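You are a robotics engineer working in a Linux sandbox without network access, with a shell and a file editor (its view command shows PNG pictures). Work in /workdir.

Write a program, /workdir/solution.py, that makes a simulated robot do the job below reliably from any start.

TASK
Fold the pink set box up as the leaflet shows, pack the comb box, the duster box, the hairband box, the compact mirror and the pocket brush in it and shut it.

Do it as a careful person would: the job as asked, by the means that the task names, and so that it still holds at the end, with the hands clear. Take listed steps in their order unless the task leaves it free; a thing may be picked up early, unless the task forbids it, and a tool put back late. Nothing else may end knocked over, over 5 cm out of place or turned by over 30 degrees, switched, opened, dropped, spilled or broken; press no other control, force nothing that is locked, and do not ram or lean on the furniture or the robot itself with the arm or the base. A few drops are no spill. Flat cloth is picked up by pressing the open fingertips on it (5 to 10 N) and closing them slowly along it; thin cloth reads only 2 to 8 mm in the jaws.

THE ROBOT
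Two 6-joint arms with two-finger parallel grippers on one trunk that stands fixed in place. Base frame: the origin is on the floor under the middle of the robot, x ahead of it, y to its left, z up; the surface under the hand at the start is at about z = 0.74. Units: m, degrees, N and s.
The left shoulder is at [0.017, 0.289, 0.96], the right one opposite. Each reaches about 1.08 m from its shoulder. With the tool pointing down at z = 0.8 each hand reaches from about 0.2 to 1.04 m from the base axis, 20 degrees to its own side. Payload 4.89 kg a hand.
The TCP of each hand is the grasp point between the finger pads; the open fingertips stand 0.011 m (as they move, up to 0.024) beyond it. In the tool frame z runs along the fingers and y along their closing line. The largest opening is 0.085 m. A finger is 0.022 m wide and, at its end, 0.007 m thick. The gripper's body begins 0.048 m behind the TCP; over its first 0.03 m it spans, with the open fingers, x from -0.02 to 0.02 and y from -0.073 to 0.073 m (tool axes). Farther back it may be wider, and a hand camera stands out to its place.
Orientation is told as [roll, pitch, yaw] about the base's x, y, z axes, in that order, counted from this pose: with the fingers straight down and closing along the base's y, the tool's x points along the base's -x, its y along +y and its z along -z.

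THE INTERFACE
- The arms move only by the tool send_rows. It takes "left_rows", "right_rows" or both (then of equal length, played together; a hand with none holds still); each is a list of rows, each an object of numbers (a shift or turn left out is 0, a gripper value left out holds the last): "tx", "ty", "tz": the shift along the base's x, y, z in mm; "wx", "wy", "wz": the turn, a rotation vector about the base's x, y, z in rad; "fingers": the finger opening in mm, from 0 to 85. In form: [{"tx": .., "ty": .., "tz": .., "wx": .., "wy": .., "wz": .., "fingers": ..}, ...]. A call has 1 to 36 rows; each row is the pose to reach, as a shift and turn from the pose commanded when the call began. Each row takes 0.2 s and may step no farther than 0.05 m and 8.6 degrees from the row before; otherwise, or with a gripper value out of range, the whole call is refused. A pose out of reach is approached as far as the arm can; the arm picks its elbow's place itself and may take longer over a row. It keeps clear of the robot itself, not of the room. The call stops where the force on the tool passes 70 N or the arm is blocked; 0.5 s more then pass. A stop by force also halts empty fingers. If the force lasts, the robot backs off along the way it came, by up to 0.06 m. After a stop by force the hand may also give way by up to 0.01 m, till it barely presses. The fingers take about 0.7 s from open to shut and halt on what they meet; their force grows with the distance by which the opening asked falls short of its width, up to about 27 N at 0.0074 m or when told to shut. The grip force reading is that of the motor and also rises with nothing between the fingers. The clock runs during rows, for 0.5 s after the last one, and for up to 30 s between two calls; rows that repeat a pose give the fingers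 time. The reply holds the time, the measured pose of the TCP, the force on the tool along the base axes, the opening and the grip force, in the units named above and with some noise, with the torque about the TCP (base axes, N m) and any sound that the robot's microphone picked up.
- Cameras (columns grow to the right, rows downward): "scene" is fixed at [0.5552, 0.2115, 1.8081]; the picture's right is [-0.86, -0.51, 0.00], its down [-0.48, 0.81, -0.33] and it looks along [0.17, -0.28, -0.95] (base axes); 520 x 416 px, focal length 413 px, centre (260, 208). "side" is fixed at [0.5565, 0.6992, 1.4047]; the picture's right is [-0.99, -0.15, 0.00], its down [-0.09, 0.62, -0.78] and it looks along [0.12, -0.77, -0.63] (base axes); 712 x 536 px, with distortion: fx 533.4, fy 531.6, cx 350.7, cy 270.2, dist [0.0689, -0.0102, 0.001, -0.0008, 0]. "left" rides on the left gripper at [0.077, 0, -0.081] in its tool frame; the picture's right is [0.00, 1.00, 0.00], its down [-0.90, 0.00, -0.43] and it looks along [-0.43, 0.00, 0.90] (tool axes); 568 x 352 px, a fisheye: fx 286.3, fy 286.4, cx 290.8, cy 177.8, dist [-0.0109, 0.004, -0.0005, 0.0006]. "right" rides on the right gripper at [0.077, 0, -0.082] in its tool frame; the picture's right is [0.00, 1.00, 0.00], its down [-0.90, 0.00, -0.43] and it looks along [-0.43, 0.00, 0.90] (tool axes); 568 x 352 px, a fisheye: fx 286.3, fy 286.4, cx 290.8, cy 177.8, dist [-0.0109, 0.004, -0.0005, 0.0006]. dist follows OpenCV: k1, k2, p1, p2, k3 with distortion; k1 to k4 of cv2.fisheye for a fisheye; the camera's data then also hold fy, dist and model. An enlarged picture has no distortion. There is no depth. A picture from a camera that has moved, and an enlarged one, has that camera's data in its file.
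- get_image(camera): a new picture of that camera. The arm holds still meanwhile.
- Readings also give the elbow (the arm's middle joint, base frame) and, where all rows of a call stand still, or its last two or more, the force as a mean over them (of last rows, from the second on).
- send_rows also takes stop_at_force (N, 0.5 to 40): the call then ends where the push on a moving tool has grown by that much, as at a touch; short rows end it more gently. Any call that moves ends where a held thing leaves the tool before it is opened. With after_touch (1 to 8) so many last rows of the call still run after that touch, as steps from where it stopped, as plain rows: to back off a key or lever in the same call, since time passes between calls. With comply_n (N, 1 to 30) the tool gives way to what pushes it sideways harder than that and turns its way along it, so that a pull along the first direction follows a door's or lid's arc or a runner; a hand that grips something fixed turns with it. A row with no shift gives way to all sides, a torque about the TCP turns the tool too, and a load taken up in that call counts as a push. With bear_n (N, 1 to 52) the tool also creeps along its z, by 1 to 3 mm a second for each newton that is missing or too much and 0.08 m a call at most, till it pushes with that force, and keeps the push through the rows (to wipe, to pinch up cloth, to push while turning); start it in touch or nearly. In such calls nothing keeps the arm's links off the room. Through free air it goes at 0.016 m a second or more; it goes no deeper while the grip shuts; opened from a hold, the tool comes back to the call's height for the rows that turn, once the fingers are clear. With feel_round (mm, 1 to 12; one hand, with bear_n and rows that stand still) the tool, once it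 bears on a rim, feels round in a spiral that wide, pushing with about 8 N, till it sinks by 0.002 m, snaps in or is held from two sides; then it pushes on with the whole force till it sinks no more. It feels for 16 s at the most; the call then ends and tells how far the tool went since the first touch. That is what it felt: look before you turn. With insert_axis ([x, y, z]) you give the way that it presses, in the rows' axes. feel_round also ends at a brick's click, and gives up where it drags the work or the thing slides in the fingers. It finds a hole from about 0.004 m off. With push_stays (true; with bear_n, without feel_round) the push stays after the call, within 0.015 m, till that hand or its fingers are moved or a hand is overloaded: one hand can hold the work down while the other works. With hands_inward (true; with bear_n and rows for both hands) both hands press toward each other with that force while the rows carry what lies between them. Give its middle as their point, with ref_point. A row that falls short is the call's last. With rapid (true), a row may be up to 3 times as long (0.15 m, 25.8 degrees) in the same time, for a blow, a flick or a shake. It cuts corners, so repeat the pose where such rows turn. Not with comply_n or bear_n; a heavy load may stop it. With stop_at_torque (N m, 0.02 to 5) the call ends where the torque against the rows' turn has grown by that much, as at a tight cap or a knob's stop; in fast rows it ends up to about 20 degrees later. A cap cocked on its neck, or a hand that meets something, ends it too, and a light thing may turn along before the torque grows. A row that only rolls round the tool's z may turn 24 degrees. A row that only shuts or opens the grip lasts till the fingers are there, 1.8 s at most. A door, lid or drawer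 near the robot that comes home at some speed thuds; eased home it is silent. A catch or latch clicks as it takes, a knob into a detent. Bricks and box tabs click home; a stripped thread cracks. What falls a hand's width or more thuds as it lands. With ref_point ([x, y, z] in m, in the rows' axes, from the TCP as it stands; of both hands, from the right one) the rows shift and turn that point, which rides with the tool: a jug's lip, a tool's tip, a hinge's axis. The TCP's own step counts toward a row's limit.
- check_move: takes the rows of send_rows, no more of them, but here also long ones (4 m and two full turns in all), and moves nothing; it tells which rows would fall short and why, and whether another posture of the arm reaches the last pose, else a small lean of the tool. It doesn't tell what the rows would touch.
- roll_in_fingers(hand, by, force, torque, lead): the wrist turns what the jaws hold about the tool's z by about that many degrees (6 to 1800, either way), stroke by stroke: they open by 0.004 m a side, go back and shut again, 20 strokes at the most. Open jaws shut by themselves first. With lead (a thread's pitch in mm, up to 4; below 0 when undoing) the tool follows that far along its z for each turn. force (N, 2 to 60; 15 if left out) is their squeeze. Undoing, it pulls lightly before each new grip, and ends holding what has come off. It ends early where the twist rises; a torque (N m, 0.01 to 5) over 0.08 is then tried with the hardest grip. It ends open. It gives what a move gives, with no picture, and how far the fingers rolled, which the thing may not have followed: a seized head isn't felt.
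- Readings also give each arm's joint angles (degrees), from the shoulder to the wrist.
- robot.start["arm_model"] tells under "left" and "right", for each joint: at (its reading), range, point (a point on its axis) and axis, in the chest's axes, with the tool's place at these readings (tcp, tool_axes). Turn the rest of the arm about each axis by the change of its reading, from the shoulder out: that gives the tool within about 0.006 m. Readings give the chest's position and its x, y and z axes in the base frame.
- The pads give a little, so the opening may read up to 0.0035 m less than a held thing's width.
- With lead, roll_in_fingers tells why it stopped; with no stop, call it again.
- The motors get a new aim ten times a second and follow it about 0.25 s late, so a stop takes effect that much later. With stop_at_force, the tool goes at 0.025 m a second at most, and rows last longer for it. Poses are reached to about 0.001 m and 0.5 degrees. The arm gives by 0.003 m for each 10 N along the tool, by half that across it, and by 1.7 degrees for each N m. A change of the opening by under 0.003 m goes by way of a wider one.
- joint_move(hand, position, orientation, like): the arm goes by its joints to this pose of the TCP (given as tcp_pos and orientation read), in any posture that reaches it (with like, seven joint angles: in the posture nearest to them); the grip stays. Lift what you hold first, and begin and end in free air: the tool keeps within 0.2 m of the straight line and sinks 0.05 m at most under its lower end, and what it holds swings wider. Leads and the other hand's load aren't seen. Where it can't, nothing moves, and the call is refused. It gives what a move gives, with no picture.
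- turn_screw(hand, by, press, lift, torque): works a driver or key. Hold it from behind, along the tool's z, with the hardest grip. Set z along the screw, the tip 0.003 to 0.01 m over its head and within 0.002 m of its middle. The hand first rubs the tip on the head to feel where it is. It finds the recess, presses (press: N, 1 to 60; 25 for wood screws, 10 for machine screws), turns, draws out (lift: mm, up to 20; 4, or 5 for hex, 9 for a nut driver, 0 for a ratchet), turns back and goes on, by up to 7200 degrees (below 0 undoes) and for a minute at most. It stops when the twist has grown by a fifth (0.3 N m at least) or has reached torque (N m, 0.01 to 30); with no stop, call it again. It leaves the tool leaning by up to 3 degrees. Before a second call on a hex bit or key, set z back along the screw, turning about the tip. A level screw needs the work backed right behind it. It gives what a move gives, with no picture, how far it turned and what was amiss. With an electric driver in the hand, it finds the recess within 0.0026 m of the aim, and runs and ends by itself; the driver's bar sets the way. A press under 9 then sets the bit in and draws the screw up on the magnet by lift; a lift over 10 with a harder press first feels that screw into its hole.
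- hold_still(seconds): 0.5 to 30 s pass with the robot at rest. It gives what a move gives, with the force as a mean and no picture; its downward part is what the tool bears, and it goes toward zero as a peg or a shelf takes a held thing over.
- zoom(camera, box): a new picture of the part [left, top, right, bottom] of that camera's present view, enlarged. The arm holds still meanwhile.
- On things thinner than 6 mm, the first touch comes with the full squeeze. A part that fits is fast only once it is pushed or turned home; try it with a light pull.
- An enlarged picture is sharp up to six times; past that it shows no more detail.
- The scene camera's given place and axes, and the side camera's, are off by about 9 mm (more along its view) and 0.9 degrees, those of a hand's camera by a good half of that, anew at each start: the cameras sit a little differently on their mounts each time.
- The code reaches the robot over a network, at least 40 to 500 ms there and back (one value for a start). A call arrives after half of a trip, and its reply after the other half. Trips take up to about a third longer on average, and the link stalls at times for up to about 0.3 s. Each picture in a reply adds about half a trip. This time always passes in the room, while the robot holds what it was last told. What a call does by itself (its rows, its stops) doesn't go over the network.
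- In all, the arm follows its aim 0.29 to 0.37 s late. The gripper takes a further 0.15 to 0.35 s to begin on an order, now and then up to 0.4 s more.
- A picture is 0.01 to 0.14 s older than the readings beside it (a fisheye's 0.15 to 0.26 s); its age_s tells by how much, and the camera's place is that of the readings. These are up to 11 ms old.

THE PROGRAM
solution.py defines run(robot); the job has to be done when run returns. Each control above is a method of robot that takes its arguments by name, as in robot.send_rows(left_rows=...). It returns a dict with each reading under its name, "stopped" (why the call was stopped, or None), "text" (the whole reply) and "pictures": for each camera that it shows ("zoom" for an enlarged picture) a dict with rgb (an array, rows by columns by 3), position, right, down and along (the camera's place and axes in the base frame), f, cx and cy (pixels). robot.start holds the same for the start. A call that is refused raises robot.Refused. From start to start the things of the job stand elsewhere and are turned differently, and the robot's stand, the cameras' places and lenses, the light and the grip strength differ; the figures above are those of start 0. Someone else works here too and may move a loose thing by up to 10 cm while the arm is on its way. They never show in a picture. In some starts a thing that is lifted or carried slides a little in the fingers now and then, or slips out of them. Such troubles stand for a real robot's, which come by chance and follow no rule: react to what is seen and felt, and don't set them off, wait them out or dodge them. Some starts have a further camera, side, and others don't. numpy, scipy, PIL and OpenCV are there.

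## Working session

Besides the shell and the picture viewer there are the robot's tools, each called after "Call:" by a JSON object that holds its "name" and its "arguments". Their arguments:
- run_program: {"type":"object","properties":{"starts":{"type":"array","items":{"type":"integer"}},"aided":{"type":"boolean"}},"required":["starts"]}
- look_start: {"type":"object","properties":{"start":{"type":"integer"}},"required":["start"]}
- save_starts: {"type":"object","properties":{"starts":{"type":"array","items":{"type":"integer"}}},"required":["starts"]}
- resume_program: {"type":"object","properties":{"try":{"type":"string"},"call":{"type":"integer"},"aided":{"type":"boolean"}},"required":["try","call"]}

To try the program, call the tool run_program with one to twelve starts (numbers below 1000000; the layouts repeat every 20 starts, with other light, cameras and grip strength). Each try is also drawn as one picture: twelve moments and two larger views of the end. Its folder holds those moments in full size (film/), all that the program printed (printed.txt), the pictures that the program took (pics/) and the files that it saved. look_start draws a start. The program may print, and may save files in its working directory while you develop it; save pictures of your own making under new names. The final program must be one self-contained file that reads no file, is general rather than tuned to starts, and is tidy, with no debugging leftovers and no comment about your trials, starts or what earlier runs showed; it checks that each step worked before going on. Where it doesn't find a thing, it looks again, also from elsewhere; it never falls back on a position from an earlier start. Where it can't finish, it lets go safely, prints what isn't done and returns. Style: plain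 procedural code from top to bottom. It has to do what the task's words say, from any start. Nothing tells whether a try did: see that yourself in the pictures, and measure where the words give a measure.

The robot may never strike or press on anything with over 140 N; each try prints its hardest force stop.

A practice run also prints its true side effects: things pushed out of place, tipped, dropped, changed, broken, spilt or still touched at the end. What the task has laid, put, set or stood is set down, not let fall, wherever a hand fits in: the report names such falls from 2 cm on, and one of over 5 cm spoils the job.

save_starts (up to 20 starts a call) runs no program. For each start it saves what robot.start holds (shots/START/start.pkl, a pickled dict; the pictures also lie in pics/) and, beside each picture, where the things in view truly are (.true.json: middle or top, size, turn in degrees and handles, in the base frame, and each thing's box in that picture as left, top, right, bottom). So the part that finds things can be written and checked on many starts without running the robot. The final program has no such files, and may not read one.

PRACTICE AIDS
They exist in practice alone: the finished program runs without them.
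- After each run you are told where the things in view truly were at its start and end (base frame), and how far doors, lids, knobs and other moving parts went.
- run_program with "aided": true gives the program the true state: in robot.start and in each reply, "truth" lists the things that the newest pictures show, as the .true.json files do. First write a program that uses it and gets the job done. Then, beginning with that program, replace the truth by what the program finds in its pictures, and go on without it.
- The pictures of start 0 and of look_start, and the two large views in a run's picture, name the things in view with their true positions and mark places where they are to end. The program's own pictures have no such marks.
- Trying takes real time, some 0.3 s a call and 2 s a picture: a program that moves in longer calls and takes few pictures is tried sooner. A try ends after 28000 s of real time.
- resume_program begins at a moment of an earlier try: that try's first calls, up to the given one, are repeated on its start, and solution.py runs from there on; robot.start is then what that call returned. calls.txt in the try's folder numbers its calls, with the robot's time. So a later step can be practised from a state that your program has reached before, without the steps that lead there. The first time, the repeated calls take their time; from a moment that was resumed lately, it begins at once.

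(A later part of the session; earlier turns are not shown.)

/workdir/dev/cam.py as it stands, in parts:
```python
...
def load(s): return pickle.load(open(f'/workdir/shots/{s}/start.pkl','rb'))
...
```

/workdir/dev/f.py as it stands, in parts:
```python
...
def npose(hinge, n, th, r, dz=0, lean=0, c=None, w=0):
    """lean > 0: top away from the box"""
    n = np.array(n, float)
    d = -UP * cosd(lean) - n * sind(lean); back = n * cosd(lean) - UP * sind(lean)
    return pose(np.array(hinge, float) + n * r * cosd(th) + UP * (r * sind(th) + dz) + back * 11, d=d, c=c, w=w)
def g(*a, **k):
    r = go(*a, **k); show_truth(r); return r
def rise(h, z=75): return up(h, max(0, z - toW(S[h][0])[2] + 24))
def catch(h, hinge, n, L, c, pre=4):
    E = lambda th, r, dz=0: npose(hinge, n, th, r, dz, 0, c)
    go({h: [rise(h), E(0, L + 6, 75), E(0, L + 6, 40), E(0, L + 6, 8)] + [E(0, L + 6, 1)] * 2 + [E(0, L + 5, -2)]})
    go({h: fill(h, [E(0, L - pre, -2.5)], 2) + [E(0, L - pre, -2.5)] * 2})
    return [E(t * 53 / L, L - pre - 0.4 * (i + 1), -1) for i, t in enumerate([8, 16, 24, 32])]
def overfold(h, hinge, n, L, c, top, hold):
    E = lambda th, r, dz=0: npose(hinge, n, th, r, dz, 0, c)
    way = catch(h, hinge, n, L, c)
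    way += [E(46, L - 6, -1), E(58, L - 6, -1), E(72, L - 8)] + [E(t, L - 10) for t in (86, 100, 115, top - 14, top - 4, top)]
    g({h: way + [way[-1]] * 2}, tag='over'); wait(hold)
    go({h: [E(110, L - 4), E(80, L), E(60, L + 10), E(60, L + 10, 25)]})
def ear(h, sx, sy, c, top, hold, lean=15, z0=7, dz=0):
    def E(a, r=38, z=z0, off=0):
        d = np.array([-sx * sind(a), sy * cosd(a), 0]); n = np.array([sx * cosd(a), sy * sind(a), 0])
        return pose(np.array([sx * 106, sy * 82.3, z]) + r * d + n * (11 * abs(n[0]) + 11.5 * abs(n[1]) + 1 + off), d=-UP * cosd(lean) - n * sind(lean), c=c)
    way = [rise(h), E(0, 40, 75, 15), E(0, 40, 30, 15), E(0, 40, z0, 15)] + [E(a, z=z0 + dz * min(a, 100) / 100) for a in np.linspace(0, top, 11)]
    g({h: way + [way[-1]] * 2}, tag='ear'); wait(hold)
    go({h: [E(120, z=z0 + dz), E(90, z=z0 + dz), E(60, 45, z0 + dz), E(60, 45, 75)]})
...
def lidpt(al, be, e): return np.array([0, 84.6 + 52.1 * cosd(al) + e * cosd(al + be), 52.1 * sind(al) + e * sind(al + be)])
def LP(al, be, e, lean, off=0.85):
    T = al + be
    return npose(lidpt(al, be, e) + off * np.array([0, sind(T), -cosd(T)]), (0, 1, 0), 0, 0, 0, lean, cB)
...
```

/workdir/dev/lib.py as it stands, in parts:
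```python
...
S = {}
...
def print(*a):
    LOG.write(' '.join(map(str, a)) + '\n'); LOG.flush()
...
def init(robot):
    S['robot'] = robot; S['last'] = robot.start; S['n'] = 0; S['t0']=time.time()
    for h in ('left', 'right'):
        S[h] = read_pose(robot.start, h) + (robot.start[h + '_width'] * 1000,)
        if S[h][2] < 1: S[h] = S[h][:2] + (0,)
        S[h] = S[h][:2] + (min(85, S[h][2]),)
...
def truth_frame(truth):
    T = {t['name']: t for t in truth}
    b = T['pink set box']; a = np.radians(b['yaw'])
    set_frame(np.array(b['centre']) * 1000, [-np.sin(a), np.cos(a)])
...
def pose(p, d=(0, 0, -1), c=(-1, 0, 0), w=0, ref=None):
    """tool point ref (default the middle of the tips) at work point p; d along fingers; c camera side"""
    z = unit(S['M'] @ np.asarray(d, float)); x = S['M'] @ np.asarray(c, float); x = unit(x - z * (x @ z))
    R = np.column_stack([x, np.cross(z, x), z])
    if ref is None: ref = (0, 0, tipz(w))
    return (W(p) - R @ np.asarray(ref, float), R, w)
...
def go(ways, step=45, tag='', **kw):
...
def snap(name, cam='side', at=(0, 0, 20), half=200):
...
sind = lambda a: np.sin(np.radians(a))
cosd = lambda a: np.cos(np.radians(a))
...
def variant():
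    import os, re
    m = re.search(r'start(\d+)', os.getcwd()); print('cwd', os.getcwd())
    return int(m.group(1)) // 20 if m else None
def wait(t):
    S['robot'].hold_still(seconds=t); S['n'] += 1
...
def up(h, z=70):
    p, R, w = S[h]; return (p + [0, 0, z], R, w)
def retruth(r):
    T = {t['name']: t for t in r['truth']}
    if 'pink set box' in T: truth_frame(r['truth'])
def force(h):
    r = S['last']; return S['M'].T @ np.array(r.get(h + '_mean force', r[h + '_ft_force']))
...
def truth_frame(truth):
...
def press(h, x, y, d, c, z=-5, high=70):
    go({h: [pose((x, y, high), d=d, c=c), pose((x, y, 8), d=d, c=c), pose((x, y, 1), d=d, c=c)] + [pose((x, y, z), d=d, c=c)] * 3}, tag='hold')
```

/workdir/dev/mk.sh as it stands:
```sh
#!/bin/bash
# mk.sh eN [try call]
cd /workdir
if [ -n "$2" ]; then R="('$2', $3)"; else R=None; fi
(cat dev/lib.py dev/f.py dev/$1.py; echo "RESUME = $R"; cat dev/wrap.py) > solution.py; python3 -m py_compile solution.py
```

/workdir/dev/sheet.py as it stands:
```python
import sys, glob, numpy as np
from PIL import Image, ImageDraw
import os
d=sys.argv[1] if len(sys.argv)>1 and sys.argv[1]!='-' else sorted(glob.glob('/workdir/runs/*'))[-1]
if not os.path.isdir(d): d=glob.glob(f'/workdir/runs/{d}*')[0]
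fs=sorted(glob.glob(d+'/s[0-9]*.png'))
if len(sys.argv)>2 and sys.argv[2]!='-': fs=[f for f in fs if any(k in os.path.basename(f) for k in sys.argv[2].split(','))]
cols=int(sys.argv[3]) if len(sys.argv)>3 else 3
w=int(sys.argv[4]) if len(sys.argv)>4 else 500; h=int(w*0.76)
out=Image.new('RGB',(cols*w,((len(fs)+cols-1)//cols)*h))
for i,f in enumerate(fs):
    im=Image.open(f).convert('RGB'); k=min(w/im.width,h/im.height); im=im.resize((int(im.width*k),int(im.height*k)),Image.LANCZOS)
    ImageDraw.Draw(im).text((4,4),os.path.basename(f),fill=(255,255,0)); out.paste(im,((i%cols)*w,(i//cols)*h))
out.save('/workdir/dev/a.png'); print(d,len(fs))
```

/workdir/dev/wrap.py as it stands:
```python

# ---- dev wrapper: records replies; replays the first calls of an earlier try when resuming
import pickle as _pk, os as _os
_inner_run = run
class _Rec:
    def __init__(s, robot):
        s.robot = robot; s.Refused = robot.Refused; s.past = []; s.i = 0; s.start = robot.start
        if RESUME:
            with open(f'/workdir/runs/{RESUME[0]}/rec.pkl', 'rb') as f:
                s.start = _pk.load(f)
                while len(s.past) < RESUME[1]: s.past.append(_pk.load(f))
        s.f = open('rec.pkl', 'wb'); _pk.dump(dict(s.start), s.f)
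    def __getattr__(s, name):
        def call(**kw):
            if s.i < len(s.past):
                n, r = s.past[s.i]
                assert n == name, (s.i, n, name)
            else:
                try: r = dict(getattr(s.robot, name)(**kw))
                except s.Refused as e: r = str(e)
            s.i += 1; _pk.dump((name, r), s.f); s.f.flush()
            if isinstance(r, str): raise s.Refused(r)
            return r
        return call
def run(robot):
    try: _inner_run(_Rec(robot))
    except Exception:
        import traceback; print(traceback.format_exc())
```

```bash
cd /workdir; for s in 11 31 51 71; do python3 dev/lg.py 026_start$s | awk '/=====|latch|snap wingB/{print} /snap flap/{p=1} p' | cut -c1-170; done
```

```text
===== 026_start11
[34] t=84.6 latch w=0.3 Fl=[-7.8 6.1 26. ] Fr=[ 1.9 -0.8 16.1] heard: click, click | iwall=91 wtop=90 lside=89
[57] snap wingB | box=(2,-1,161.0,t0) rlwing=90
[63] snap flap | lflap=95
[67] t=175.4 lift w=0.0 Fl=[-5.3 3.9 21.9] Fr=[-0.3 -0.4 0.5] | 
[68] snap lift | 
[70] t=183.6 release w=0.0 Fl=[-3.5 3.6 20.5] Fr=[ 0.4 -0. -0.6] | 
[71] snap lifted | 
[72] t=186.6 lid arc w=0.0 Fl=[-3.6 3.8 21.8] Fr=[ 0.2 -0.2 -0.2] | 
[73] t=191.9 crease w=0.0 Fl=[-1.5 1.9 20.8] Fr=[-0.1 -0.3 -0.3] | box=(1,0,161.0,t0)
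[74] snap crease | 
[76] t=200.8 rel w=0.0 Fl=[-3.4 2.3 20.9] Fr=[0.1 0.4 0.4] | 
[77] snap rest | 
[80] t=206.7 close (0, 10, 20) w=0.0 Fl=[ 0.8 -0.9 -0.4] Fr=[-0.5 -0.6 -0.9] | 
[81] t=207.9 close (30, 40) w=0.0 Fl=[-0. -0.1 -0.4] Fr=[-0.3 0.4 -0.5] | 
[82] snap close | 
[83] t=209.7 close (50, 60) w=0.0 Fl=[ 0.2 -0.4 0. ] Fr=[ 0.3 -0.5 -0.5] | 
[84] t=211.0 close (68, 75) w=0.0 Fl=[-0.6 0.5 -0.2] Fr=[0. 0.1 0. ] | 
[85] snap close | 
[86] t=212.8 close (80, 84) w=0.0 Fl=[-0.5 0.2 0.5] Fr=[-0.4 -0.4 -0.3] | 
[87] t=214.0 close (87, 90) w=0.0 Fl=[-0.3 -1.4 -0.9] Fr=[-0.6 0.7 -0.5] | 
[88] snap close | 
[90] t=218.6 home w=0.0 Fl=[0.2 0.1 0. ] Fr=[ 0.2 -0.1 0.1] | 
[91] snap home | 
[94] snap end | 
[96] snap end | 

===== 026_start31
[34] t=84.8 latch w=0.0 Fl=[-5. 5.5 28. ] Fr=[ 1.5 -1.2 14.9] heard: click, click | iwall=90 wtop=90 lside=89
[57] snap wingB | rlwing=90
[63] snap flap | lflap=58
[67] t=174.4 lift w=0.2 Fl=[-3.8 2.5 17.9] Fr=[ 0.6 0.8 -0.1] | lflap=60
[68] snap lift | 
[70] t=182.0 release w=0.2 Fl=[-3.7 2.1 18.8] Fr=[ 1.1 0.6 -0.1] | lid=5
[71] snap lifted | 
[72] t=185.3 lid arc w=0.2 Fl=[-2.2 -0.1 18.8] Fr=[-0.7 0.8 0.2] | lid=29
[73] t=187.8 lid arc w=0.2 Fl=[-3. 0.2 18. ] Fr=[ 0.5 0.2 -0.7] | 
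[75] t=195.8 lid back w=0.2 Fl=[-1.5 -0.5 19.5] Fr=[ 0.2 0. -0.3] | lid=12
[76] snap lidrest | 
[78] snap stop | 
[80] t=203.9 up w=0.2 Fl=[-0.3 -0.1 -0.1] Fr=[-0.2 -0.8 0.2] | lid=22
[81] t=206.4 down w=0.2 Fl=[ 0.4 -0.1 0.1] Fr=[-0.8 -0.5 0.5] | box=(0,0,163.0,t0) lid=66
[82] snap close | 
[84] t=210.3 touch w=0.0 Fl=[-0. -0.7 0.2] Fr=[-0.9 0.3 0.8] | lflap=63 wtop=88
[85] t=213.9 behind w=0.2 Fl=[0.2 0. 0.1] Fr=[-0.6 0.2 -1.1] | bwall=90
[86] snap close | 
[87] t=215.9 tuck 67 75 w=0.0 Fl=[ 0.3 -0.7 0.7] Fr=[-0.1 0.1 0.1] | lflap=76
[88] t=217.3 tuck 67 90 w=0.0 Fl=[ 0.6 -0.7 0.6] Fr=[-1.3 0.6 -0.2] | lflap=90 lid=68
[89] t=218.8 tuck 68 104 w=0.0 Fl=[ 0.1 -1.8 1.5] Fr=[ 0.4 2.2 -0.2] | box=(0,0,162.0,t0) lflap=102 lid=69
[90] t=220.3 tuck 72 106 w=0.0 Fl=[ 0.9 -1.5 0.5] Fr=[ 0.7 1.3 -0.1] | box=(-0,-1,163.0,t0) lid=73
[91] t=221.7 tuck 77 102 w=0.0 Fl=[-0.2 -2.2 0.4] Fr=[-0.1 1.6 0.6] | lflap=99
[92] snap tucked | 
[93] t=224.2 over w=0.0 Fl=[ 0.3 -0.5 0.2] Fr=[ 0.2 0.2 -0.3] | box=(0,-26,162.0,t0) bwall=57 lid=42 lbear=89
[94] t=226.7 home w=0.0 Fl=[ 0.2 0.1 -0.3] Fr=[-0.1 0.2 0. ] | box=(-0,-27,162.0,t0)
[95] snap home | box=(-0,-27,162.0,t0)
[98] snap end | box=(0,-29,162.0,t0) lflap=61 bwall=50
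[100] snap end | box=(0,-29,162.0,t0)

===== 026_start51
[29] t=76.4 latch w=0.0 Fl=[-4.6 5.9 27.4] Fr=[ 2.4 0.7 17. ] heard: click, click | iwall=87 wtop=93 lfear=90 rfear=90 lside=91
[52] snap wingB | rlwing=90
[58] snap flap | lflap=57
[62] t=163.4 lift w=0.0 Fl=[-5.2 2.4 18.2] Fr=[0.5 2.8 1.9] | lflap=98 lid=56
[63] snap lift | 
[65] t=170.7 release w=0.0 Fl=[-4.4 0.2 19.5] Fr=[ 0.1 0.1 -0.6] | lflap=59 lid=24
[66] snap lifted | 
[67] t=173.5 lid arc w=0.0 Fl=[-3.6 0.5 19.3] Fr=[-0.5 0.3 -0.4] | lid=43
[68] t=176.1 lid arc w=0.0 Fl=[-3. 2.3 18.9] Fr=[-0.8 0.5 0.5] | lflap=72 lid=93
[70] t=183.9 lid back w=0.0 Fl=[-3.7 0.5 18.9] Fr=[-0.5 -0.2 0.2] | lflap=59 lid=34
[71] snap lidrest | 
[73] snap stop | 
[75] t=193.3 up w=0.0 Fl=[ 0.2 -0.3 0. ] Fr=[-1. -0.2 0.5] | 
[76] t=195.7 down w=0.0 Fl=[-0.1 -0.4 -0.4] Fr=[0.6 0.1 0. ] | 
[77] snap close | 
[79] t=199.6 tuck 66 62 w=0.0 w=0.0 Fl=[ 0.2 -0.5 -0.1] Fr=[0.5 0.2 0. ] | 
[80] t=201.0 tuck 66 76 w=0.0 w=0.0 Fl=[0.2 1.3 0.1] Fr=[0.3 0.1 0.1] | 
[81] t=202.4 tuck 66 90 w=0.0 w=0.0 Fl=[-0.9 -0.7 0.8] Fr=[ 0.7 0.2 -0.6] | 
[82] t=203.8 tuck 66 106 w=0.0 w=0.0 Fl=[-0.9 -0.4 -0.4] Fr=[ 0.1 -1.1 0.1] | 
[83] t=205.3 tuck 72 105 w=0.0 w=0.0 Fl=[-0.9 -0.5 0. ] Fr=[-0.2 -0.6 0.2] | 
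[84] t=206.7 tuck 77 101 w=0.0 w=0.0 Fl=[-0.2 -0.5 0. ] Fr=[0.1 0.9 0. ] | 
[85] snap tucked | 
[86] t=209.0 over w=0.0 Fl=[-0.4 -0.5 -0.7] Fr=[-0.2 0.2 -0.3] | 
[87] t=211.4 home w=0.0 Fl=[0. 0.1 0.2] Fr=[ 0.1 -0.2 0.1] | 
[88] snap home | 
[91] snap end | 
[93] snap end | 

===== 026_start71
[34] t=84.5 latch w=0.2 Fl=[ 0.7 10.5 5.8] Fr=[ 1. -1.7 15.1] | iwall=124
[57] snap wingB | rlwing=90
[63] snap flap | lflap=56
[67] t=177.0 lift w=0.1 Fl=[-7.5 0.9 20.1] Fr=[ 0.3 0.9 -0.6] | fwall=45 lflap=58
[68] snap lift | 
[70] t=184.6 release w=0.1 Fl=[-6.7 -0.3 21.7] Fr=[-0.9 -0.1 0.1] | lid=3
[71] snap lifted | 
[72] t=187.6 lid arc w=0.1 Fl=[-5.4 -0.1 20. ] Fr=[-0.9 -0.5 0.1] | lflap=64
[73] t=190.0 lid arc w=0.1 Fl=[-5.3 -0.4 21.2] Fr=[-0.1 -0.3 -0.3] | 
[75] t=198.0 lid back w=0.1 Fl=[-4.9 -0.9 20.7] Fr=[-0.1 0.3 0. ] | 
[76] snap lidrest | 
[78] snap stop | box=(-0,29,162.0,t0) iwall=93 wtop=34 fwall=14
[80] t=207.1 up w=0.1 Fl=[-0.4 -1.1 1.2] Fr=[ 0.6 -0.5 -0.5] | bwall=-2
[81] t=209.5 down w=0.1 Fl=[-0.6 0.3 1.3] Fr=[ 0.4 0.1 -0.4] | 
[82] snap close | 
[84] t=213.5 tuck 66 62 w=0.2 w=0.1 Fl=[0.4 0.9 0.6] Fr=[0.3 0.9 0.7] | iwall=74 wtop=28 fwall=27
[85] t=215.0 tuck 66 76 w=0.2 w=0.1 Fl=[-0.3 -0.6 0.6] Fr=[-0.5 -0.3 -0.1] | 
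[86] t=216.5 tuck 66 90 w=0.2 w=0.1 Fl=[ 0.4 -0. -0.5] Fr=[0.2 0.8 0.3] | 
[87] t=217.9 tuck 66 106 w=0.2 w=0.1 Fl=[-0.3 0.7 0. ] Fr=[-0.7 -0.1 -0.4] | 
[88] t=220.4 tuck 72 105 w=0.2 w=0.1 Fl=[-1.5 0.6 -0.1] Fr=[-0.6 -0.2 -0.2] | 
[89] t=221.8 tuck 77 101 w=0.2 w=0.1 Fl=[-0.7 0.4 -0.2] Fr=[-0.3 -0.6 -0.8] | 
[90] snap tucked | 
[91] t=224.4 over w=0.2 Fl=[ 0.2 -0.4 0.6] Fr=[ 0.8 -0.6 -0.3] | iwall=62 wtop=22
[92] t=226.8 home w=0.2 Fl=[-0.1 0. -0. ] Fr=[-0. -0.2 -0.2] | 
[93] snap home | 
[96] snap end | 
[98] snap end | 
```

```bash
cd /workdir; for s in 11 31 51 71; do python3 dev/lg.py 026_start$s | awk '/=====/{print} /snap ears/{p=1} p; /latch/{p=0}' | cut -c1-170; done; python3 dev/sheet.py 026_start11 lift 2 600; cp dev/a.png dev/b.png;  python3 dev/sheet.py 026_start31 lift,close,tucked 3 500
```

```text
===== 026_start11
[21] snap ears | lfear=91
[24] t=71.5 arc w=0.3 Fl=[-0.4 -0.4 1.1] Fr=[-0.1 2.6 17. ] | iwall=56 wtop=10 fwall=86 rfear=91
[25] t=73.0 top w=0.3 Fl=[-1.1 0.6 2.3] Fr=[ 1.3 2.6 17.4] | iwall=80 wtop=13
[26] t=74.2 down w=0.3 Fl=[-1.5 -0.6 7.2] Fr=[ 1.9 1.3 16.3] | iwall=111 fwall=90
[27] t=75.5 down w=0.3 Fl=[ 0.1 4.4 13.5] Fr=[ 0.7 0.7 17.1] | iwall=115 wtop=19
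[28] t=76.7 down w=0.3 Fl=[ 0. 9.5 15.1] Fr=[ 0.3 1.2 16.1] | iwall=117 wtop=34
[29] t=77.9 down w=0.3 Fl=[0. 5.4 4.1] Fr=[ 0.8 1.5 16.9] | wtop=50 lside=87
[30] t=79.2 down w=0.3 Fl=[2.2 2.8 0.1] Fr=[ 1. 0.9 17.3] | iwall=123 wtop=52 rside=88
[31] t=80.4 down w=0.3 Fl=[0.5 3.9 0. ] Fr=[ 0.6 1.3 16.4] | iwall=126
[32] t=81.7 down w=0.3 Fl=[-1.3 4.2 0.1] Fr=[ 1.2 -0.1 17.1] | 
[33] snap pushed | 
[34] t=84.6 latch w=0.3 Fl=[-7.8 6.1 26. ] Fr=[ 1.9 -0.8 16.1] heard: click, click | iwall=91 wtop=90 lside=89
===== 026_start31
[21] snap ears | lfear=90
[24] t=71.6 arc w=0.0 Fl=[-1.4 -1.3 0.8] Fr=[-0.3 2.4 16.1] | iwall=58 wtop=11 fwall=84 rfear=90
[25] t=73.0 top w=0.0 Fl=[ 0.1 -0.3 2.3] Fr=[-0.2 1.6 16.9] | iwall=81 wtop=13 fwall=86
[26] t=74.3 down w=0.0 Fl=[-0.8 0.3 4.7] Fr=[ 0.4 0.4 15.6] | iwall=114 fwall=90
[27] t=75.6 down w=0.0 Fl=[0. 2.5 9.9] Fr=[ 0.2 1.2 16.5] | iwall=120 wtop=18 lside=86
[28] t=76.8 down w=0.0 Fl=[0.6 7.9 9.9] Fr=[ 0.1 1.6 16. ] | wtop=36
[29] t=78.1 down w=0.0 Fl=[1.2 2.1 3.2] Fr=[ 0.7 1.7 16.1] | wtop=48 lside=88
[30] t=79.3 down w=0.0 Fl=[-0.2 2.5 1.7] Fr=[ 1. 1.6 16.6] | iwall=126
[31] t=80.6 down w=0.0 Fl=[ 1.1 3.5 -0.8] Fr=[ 0.5 1.6 16. ] | wtop=51
[32] t=81.8 down w=0.0 Fl=[0.6 6.6 0.3] Fr=[ 0.3 0.8 16. ] | wtop=53
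[33] snap pushed | 
[34] t=84.8 latch w=0.0 Fl=[-5. 5.5 28. ] Fr=[ 1.5 -1.2 14.9] heard: click, click | iwall=90 wtop=90 lside=89
===== 026_start51
[21] snap ears | lfear=90
[24] t=69.9 arc w=0.0 Fl=[-0.4 -1.7 2. ] Fr=[ 1.7 2.5 17.1] | iwall=46 wtop=11 fwall=91 rfear=98 lfear=98
[25] t=71.3 top w=0.0 Fl=[-1.4 -1.9 2.4] Fr=[ 0.2 1.6 17.5] | iwall=72 wtop=14 lfear=100 rfear=101
[26] t=72.5 down w=0.0 Fl=[-5.3 -3.6 23.8] Fr=[ 2.7 1.4 17.2] | iwall=81 lfear=104 rfear=105
[27] t=73.7 down w=0.0 Fl=[-13.9 -6.1 46.2] Fr=[ 3.7 1.2 15.5] | iwall=73 wtop=24
[28] snap pushed | 
[29] t=76.4 latch w=0.0 Fl=[-4.6 5.9 27.4] Fr=[ 2.4 0.7 17. ] heard: click, click | iwall=87 wtop=93 lfear=90 rfear=90 lside=91
===== 026_start71
[21] snap ears | lfear=90
[24] t=71.5 arc w=0.2 Fl=[0.6 0.8 1.3] Fr=[ 0.5 3.1 15.8] | iwall=58 wtop=11 fwall=83 rfear=90
[25] t=72.9 top w=0.2 Fl=[-1.1 0.7 1.1] Fr=[-0.7 3.9 16.5] | iwall=82
[26] t=74.1 down w=0.2 Fl=[0.5 0.8 4.2] Fr=[ 0.4 3.4 16.4] | iwall=118 fwall=90 rside=86
[27] t=75.4 down w=0.2 Fl=[0.6 3.6 9.8] Fr=[ 0.3 2.3 15.7] | iwall=121 wtop=19
[28] t=76.6 down w=0.2 Fl=[0.9 7.3 8.2] Fr=[ 0. 2.8 16.6] | wtop=37 lside=87
[29] t=77.8 down w=0.2 Fl=[0.9 3.3 2.1] Fr=[ 0.2 3.7 17.1] | iwall=123 wtop=48
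[30] t=79.1 down w=0.2 Fl=[-0.9 3.4 -0.6] Fr=[-0. 3.7 16.9] | iwall=127 wtop=50 rside=88
[31] t=80.3 down w=0.2 Fl=[-1. 3.5 -1. ] Fr=[-0.2 2.6 16.2] | 
[32] t=81.5 down w=0.2 Fl=[ 0.7 7.3 -1.5] Fr=[-0.6 1.5 15.5] | wtop=53
[33] snap pushed | 
[34] t=84.5 latch w=0.2 Fl=[ 0.7 10.5 5.8] Fr=[ 1. -1.7 15.1] | iwall=124
/workdir/runs/026_start11 2
/workdir/runs/026_start31 5
```

View /workdir/dev/a.png

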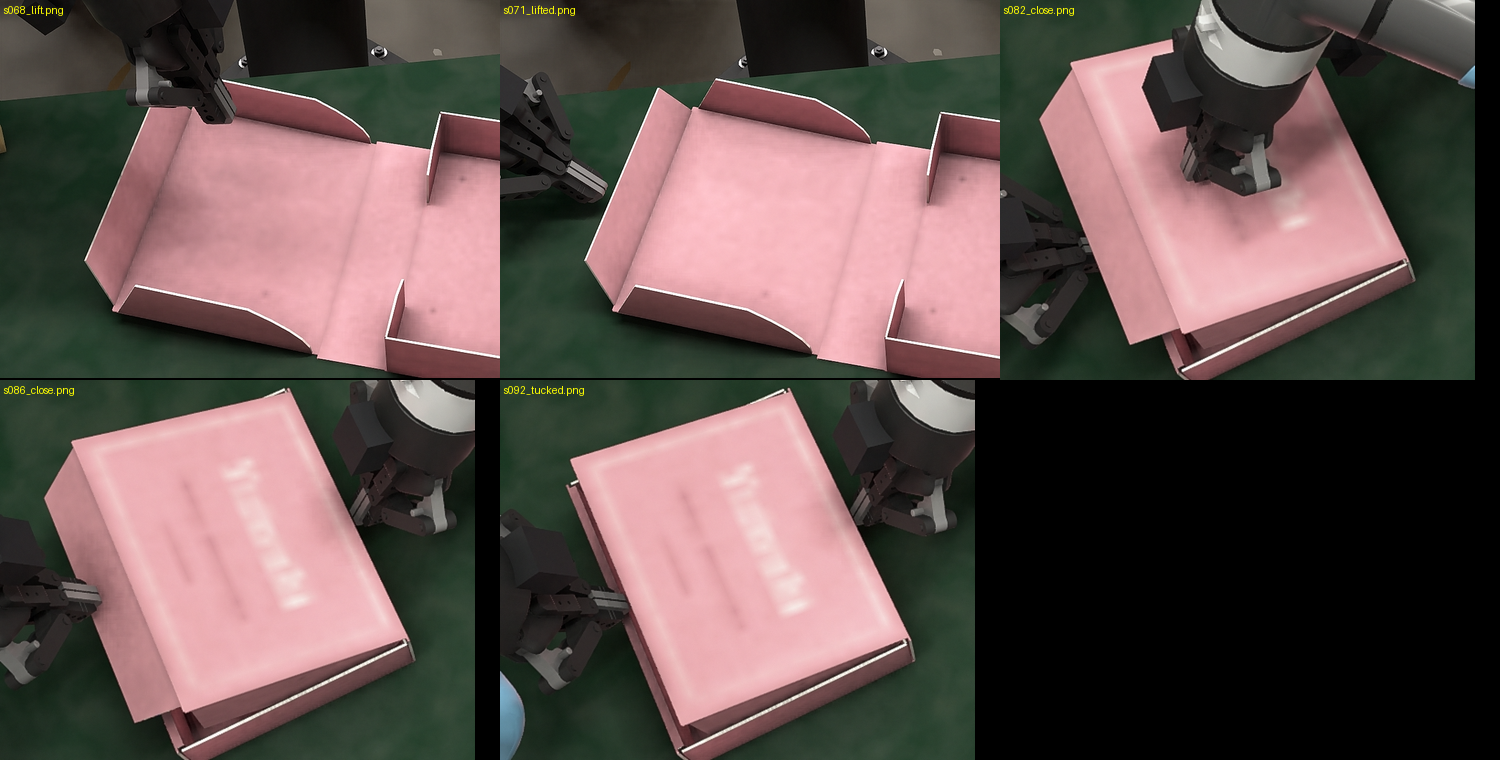

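```bash
cd /workdir; grep -h -A1 "latch\|\] t.*down" runs/026_start71/log.txt | tail -8 | cut -c1-220; grep -h "latch" runs/026_start{11,31,51}/log.txt | cut -c1-200; python3 - <<'E'
import pickle
for run,k in (('026_start71',34),('026_start31',34),('026_start11',34)):
    f=open(f'runs/{run}/rec.pkl','rb'); st=pickle.load(f)
    R=[pickle.load(f) for i in range(k)]
    r=R[-1][1]; print(r['left_moment'], r['left_ft_force'], r['left_orientation'], r['left_tcp_pos'], r['left_gripper_force'])
    for t in r['truth']:
        if 'wall' in t['name'] or t['name']=='pink set box': print('  ',t['name'],t.get('pivot'),t.get('now'),t.get('centre'),t.get('yaw'),t.get('tilt'))
E
```

```text
[32] t=81.5 rt=178 down l err=[-0.7  2.  -0.4] 0.4deg w=0.2 Fl=[ 0.7  7.3 -1.5] Fr=[-0.6  1.5 15.5]
    truth: box=[-0. -1.  1.] yaw=161.0 tilt=0 inner wall=126.8 wall top=52.6 front wall=90.6 right front ear=90.0 left front ear=90.0 right back ear=-11.7 left back ear=-11.3 right side=88.1 
--
[34] t=84.5 rt=186 latch l err=[1.  3.6 3.3] 0.4deg w=0.2 Fl=[ 0.7 10.5  5.8] Fr=[ 1.  -1.7 15.1]
    truth: box=[-0. -1.  1.] yaw=161.0 tilt=0 inner wall=124.5 front wall=90.4 wall top=52.4 left front ear=89.9 right front ear=89.9 right back ear=-11.7 left back ear=-11.3 left side=88.2 
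--
[81] t=209.5 rt=455 down r err=[ 0.6 -0.4 -0.5] 0.2deg w=0.1 Fl=[-0.6  0.3  1.3] Fr=[ 0.4  0.1 -0.4]
    truth: box=[0. 1. 2.] yaw=162.0 tilt=0 inner wall=92.2 wall top=33.5 front wall=14.6 back wall=-1.8 left back ear=87.2 right back ear=90.5 right front ear=88.8 left front ear=88.8 left side=83.4 
[34] t=84.6 rt=205 latch l err=[ 0.1  1.7 12.9] 0.7deg w=0.3 Fl=[-7.8  6.1 26. ] Fr=[ 1.9 -0.8 16.1] heard: click, click
[34] t=84.8 rt=196 latch l err=[ 0.2  1.6 12.8] 0.7deg w=0.0 Fl=[-5.   5.5 28. ] Fr=[ 1.5 -1.2 14.9] heard: click, click
[29] t=76.4 rt=175 latch l err=[ 0.2  2.4 12.5] 0.8deg w=0.0 Fl=[-4.6  5.9 27.4] Fr=[ 2.4  0.7 17. ] heard: click, click
[0.27, -0.09, 0.03] [-1.6, -9.7, 6.1] [-0.1, 0.4, -109.0] [0.7044, 0.2218, 0.7683] 19.4
   pink set box None None [0.682, 0.16, 0.741] 161.0 0
   pink set box inner wall [0.708, 0.236, 0.796] 124.5 [0.707, 0.235, 0.77] None None
   pink set box front wall [0.709, 0.24, 0.741] 90.4 [0.709, 0.24, 0.767] None None
   pink set box wall top [0.709, 0.24, 0.793] 52.4 [0.708, 0.238, 0.795] None None
   pink set box back wall [0.655, 0.08, 0.741] 0.1 [0.646, 0.055, 0.741] None None
[0.35, -0.06, 0.08] [-7.2, -4.1, 28.2] [0.4, 0.6, -108.8] [0.7036, 0.2231, 0.7778] 12.1
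   pink set box None None [0.681, 0.159, 0.741] 161.0 0
   pink set box inner wall [0.707, 0.235, 0.793] 90.5 [0.707, 0.235, 0.767] None None
   pink set box front wall [0.708, 0.239, 0.741] 89.5 [0.708, 0.239, 0.767] None None
   pink set box wall top [0.709, 0.239, 0.793] 90.0 [0.708, 0.237, 0.793] None None
   pink set box back wall [0.654, 0.079, 0.741] 0.2 [0.645, 0.054, 0.741] None None
[0.23, 0.06, 0.08] [-9.2, -3.2, 25.8] [0.3, 0.6, -108.6] [0.7019, 0.2233, 0.7779] 33.9
   pink set box None None [0.68, 0.159, 0.741] 161.0 0
   pink set box inner wall [0.705, 0.235, 0.793] 90.7 [0.705, 0.235, 0.767] None None
   pink set box front wall [0.707, 0.239, 0.741] 89.5 [0.707, 0.239, 0.767] None None
   pink set box wall top [0.707, 0.24, 0.793] 89.8 [0.706, 0.237, 0.793] None None
   pink set box back wall [0.653, 0.079, 0.741] 0.2 [0.645, 0.054, 0.741] None None
```

View /workdir/runs/024_start11/s042_dragged.png

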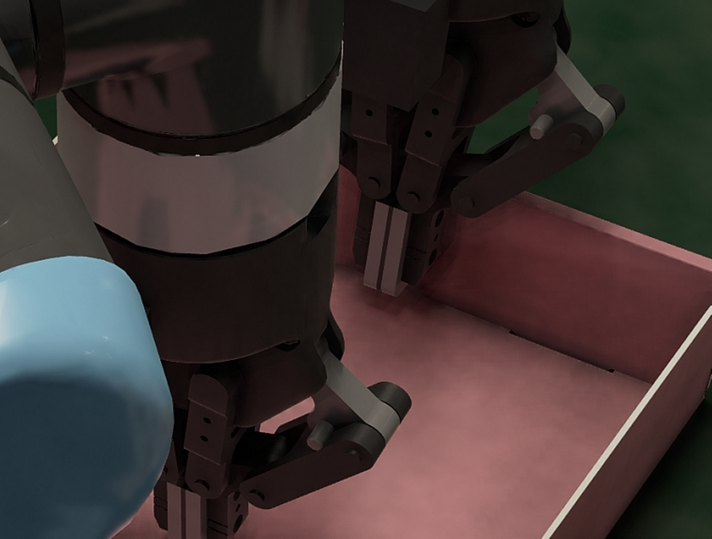

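```bash
cd /workdir; cat > dev/e21.py <<'E'
def FPt(al, be, ph, r, off=0.85):
    a = al + be + ph
    return lidpt(al, be, 161.9) + r * np.array([0, cosd(a), sind(a)]) + off * np.array([0, sind(a), -cosd(a)])
def eB(p, lean): return npose(p, (0, 1, 0), 0, 0, 0, lean, cB)
def eF(p, lean): return npose(p, (0, -1, 0), 0, 0, 0, lean, cF)
def front(F):
    hinge, n = (0, -139, 0), (0, -1, 0)
    E = lambda th, r, dz=0: npose(hinge, n, th, r, dz, 0, cF)
    A = lambda psi, rho: npose((0, -84.6, 0), n, psi, rho, 0, 0, cF)
    al = 86; rho = 81
    way = catch(F, hinge, n, 53, cF) + [E(44, 47.5, -1), E(56, 47.5, -1), E(68, 47.5, -1), E(68, 47.5, -1 - (88 - rho))]
    g({F: way + [A(p, rho) for p in np.linspace(35, al + 26, 8)]}, tag='arc')
    H = (0, -84.6 - 56.7 * cosd(al), 56.7 * sind(al)); e = rho - 41
    T = lambda t: npose(H, n, t, e, 0, 0, cF)
    g({F: [T(t) for t in (155, 168, 178)]}, tag='top')
    Q = lambda y, z, lean=0: npose((0, y, z), (0, 1, 0), 0, 0, 0, lean, cF)
    g({F: [Q(-62, 57), Q(-56, 56)]}, tag='slide')
    for way in ([Q(-57, 50), Q(-59, 45)], [Q(-61.5, 41), Q(-64, 37)], [Q(-67, 33, 3), Q(-70.5, 30, 6)], [Q(-75, 27, 8)] * 2, [Q(-78, 25, 8)] * 2, [Q(-80.5, 24, 5)] * 2):
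        r = g({F: way}, tag='down')
        if r['stopped'] or abs(force(F)).max() > 35: break
    for lean, yt in ((-3, -81.5), (-6, -82), (0, -82), (-3, -83)):
        L = lambda z, lean=lean: Q(yt - (55 - z) * np.tan(np.radians(lean)), z, lean)
        g({F: [Q(-80.5, 24, 0), L(22), L(22), L(15), L(10), L(7), L(7), L(7)]}, tag=f'engage {lean}')
        r = g({F: [L(4, 0), L(1, 0), L(1, 0), L(1, 0)]}, tag='latch')
        if 'click' in r['text'] or force(F)[2] > 18: break
    g({F: [Q(-80, 14, 0), Q(-76, 24, 0), Q(-40, 25, 5)]}, tag='off')
def run(robot):
    init(robot); truth_frame(robot.start['truth']); v = variant() % 4
    F, B = S['F'], S['B']
    go({F: [pose((120, -60, 75), c=cN)], B: [pose((0, 70, 75), d=dB, c=cB)]})
    press(B, 0, 70, dB, cB)
    sd = (153, 6)
    overfold(F, (106, -60, 0), (1, 0, 0), 52.3, cN, *sd)
    retruth(snap('sideA'))
    overfold(F, (-106, -60, 0), (-1, 0, 0), 52.3, cN, *sd)
    retruth(snap('sideB'))
    k = dict(z0=7, dz=0)
    ear(F, -1, -1, cN, 145, 2, **k); ear(F, 1, -1, cN, 145, 2, **k); retruth(snap('ears'))
    front(F)
    d3 = (0, 0.2, -1)
    go({B: [up(B), pose((-100, 150, 100), c=cN)], F: [pose((0, -45, 30), d=d3, c=cF)]})
    press(F, 0, -45, d3, cF, high=20)
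    ear(B, -1, 1, cN, 160, 2, **k); ear(B, 1, 1, cN, 160, 2, **k); retruth(snap('backears'))
    go({B: [rise(B), pose((150, 260, 90), c=cN)], F: [rise(F, 90)]})
    press(F, 0, 150, dF, cF, high=90)
    overfold(B, (102.5, 260, 0), (1, 0, 0), 45.5, cN, 160, 3)
    overfold(B, (-102.5, 260, 0), (-1, 0, 0), 45.5, cN, 160, 3); retruth(snap('wingB'))
    E = lambda th, r, dz=0: npose((0, 298.6, 0), (0, 1, 0), th, r, dz, 0, cB)
    way = catch(B, (0, 298.6, 0), (0, 1, 0), 45.4, cB) + [E(46, 39.4, -1), E(58, 39.4, -1), E(72, 37.4), E(86, 35.4), E(100, 35.4), E(100, 35.4)]
    g({B: way}, tag='flap'); wait(4); go({B: [E(80, 40), E(55, 44), E(45, 50), E(45, 55, 45)]})
    retruth(snap('flap'))
    J = lambda al, be, w, dz=0: pose(lidpt(al, be, 161.9) + [0, 0, 18 + dz], c=cN, w=w, ref=(0, 0, 24))
    go({F: [rise(F, 90)], B: [J(0, 0, 70, 60)]})
    press(F, 0, -45, d3, cF, high=90)
    go({B: [J(0, 0, 70, 20), J(0, 0, 70)]}); g({B: [J(0, 0, 0)] * 2}, tag='pinch')
    g({B: [J(a, min(a / 2, 8), 0) for a in (2, 6, 12, 20, 30, 40, 50, 60, 70, 80, 86, 88, 88)]}, tag='raise'); snap('raised', 'scene', (0, 120, 50), 200); wait(5)
    go({B: [J(a, 8, 0) for a in (80, 70, 60, 52)]}); go({B: [J(52, 8, 70)] * 2}); go({B: [J(52, 8, 70, 70)]}); snap('lidrest', 'scene', (0, 120, 50), 200)
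    stop = lambda y, z: npose((0, y, z), (0, -1, 0), 0, 0, 0, 40, cF)
    go({F: [pose((0, -45, 90), d=d3, c=cF), stop(-100, 90), stop(-100, 35), stop(-86, 35)], B: [eB((0, 300, 240), 30), eB((0, 290, 110), 50)]}); retruth(snap('stop', 'scene', (0, 20, 50), 200))
    e = [40, 30, 55, 40][v]
    go({B: [LP(40, 5, 125, 58, 10)]})
    g({B: [LP(min(89, t - 10), t - min(89, t - 10), 125, max(30, 108 - t)) for t in (52, 60, 69, 77, 85, 93, 101, 109)] + [LP(89, 20, e, 30)]}, step=20, tag='up')
    g({B: [LP(89, t - 89, e, 25) for t in (117, 125, 133, 141, 147, 152, 156, 156)]}, step=20, tag='down'); snap('close', 'scene', (0, 0, 40), 170)
    go({F: [stop(-135, 35), eF((0, -135, 120), 25), eF(FPt(90, 66, 45, 30), 25)]})
    for be, ph, rr in ((66, 62, 33), (66, 76, 33), (66, 90, 33), (66, 106, 33), (72, 105, 29), (77, 101, 22), (80, 97, 15)):
        g({F: [eF(FPt(90, be, ph, rr), 25)] * 2, B: [LP(90, be, e, 25)] * 2}, step=6, tag=f'tuck {be} {ph}')
    snap('tucked', 'scene', (0, 0, 40), 170)
    g({F: [eF((0, -100, 70), 25), eF((0, -100, 120), 25), eF((0, -66, 120), 20), eF((0, -66, 95), 20)]}, tag='over')
    g({F: [eF((0, -66 + (80 - z) * 0.3, z + 7), 20) for z in (80, 70, 60, 54, 50, 48, 48, 48)]}, tag='home')
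    snap('home', 'scene', (0, 0, 40), 170); wait(8)
    go({B: [up(B, 10), up(B, 150)], F: [up(F, 10), up(F, 150)]}, step=25)
    snap('end', 'side', (0, 0, 40), 170); wait(20); snap('end', 'scene', (0, 0, 40), 170)
E
dev/mk.sh e21
```

```text
(no output)
```

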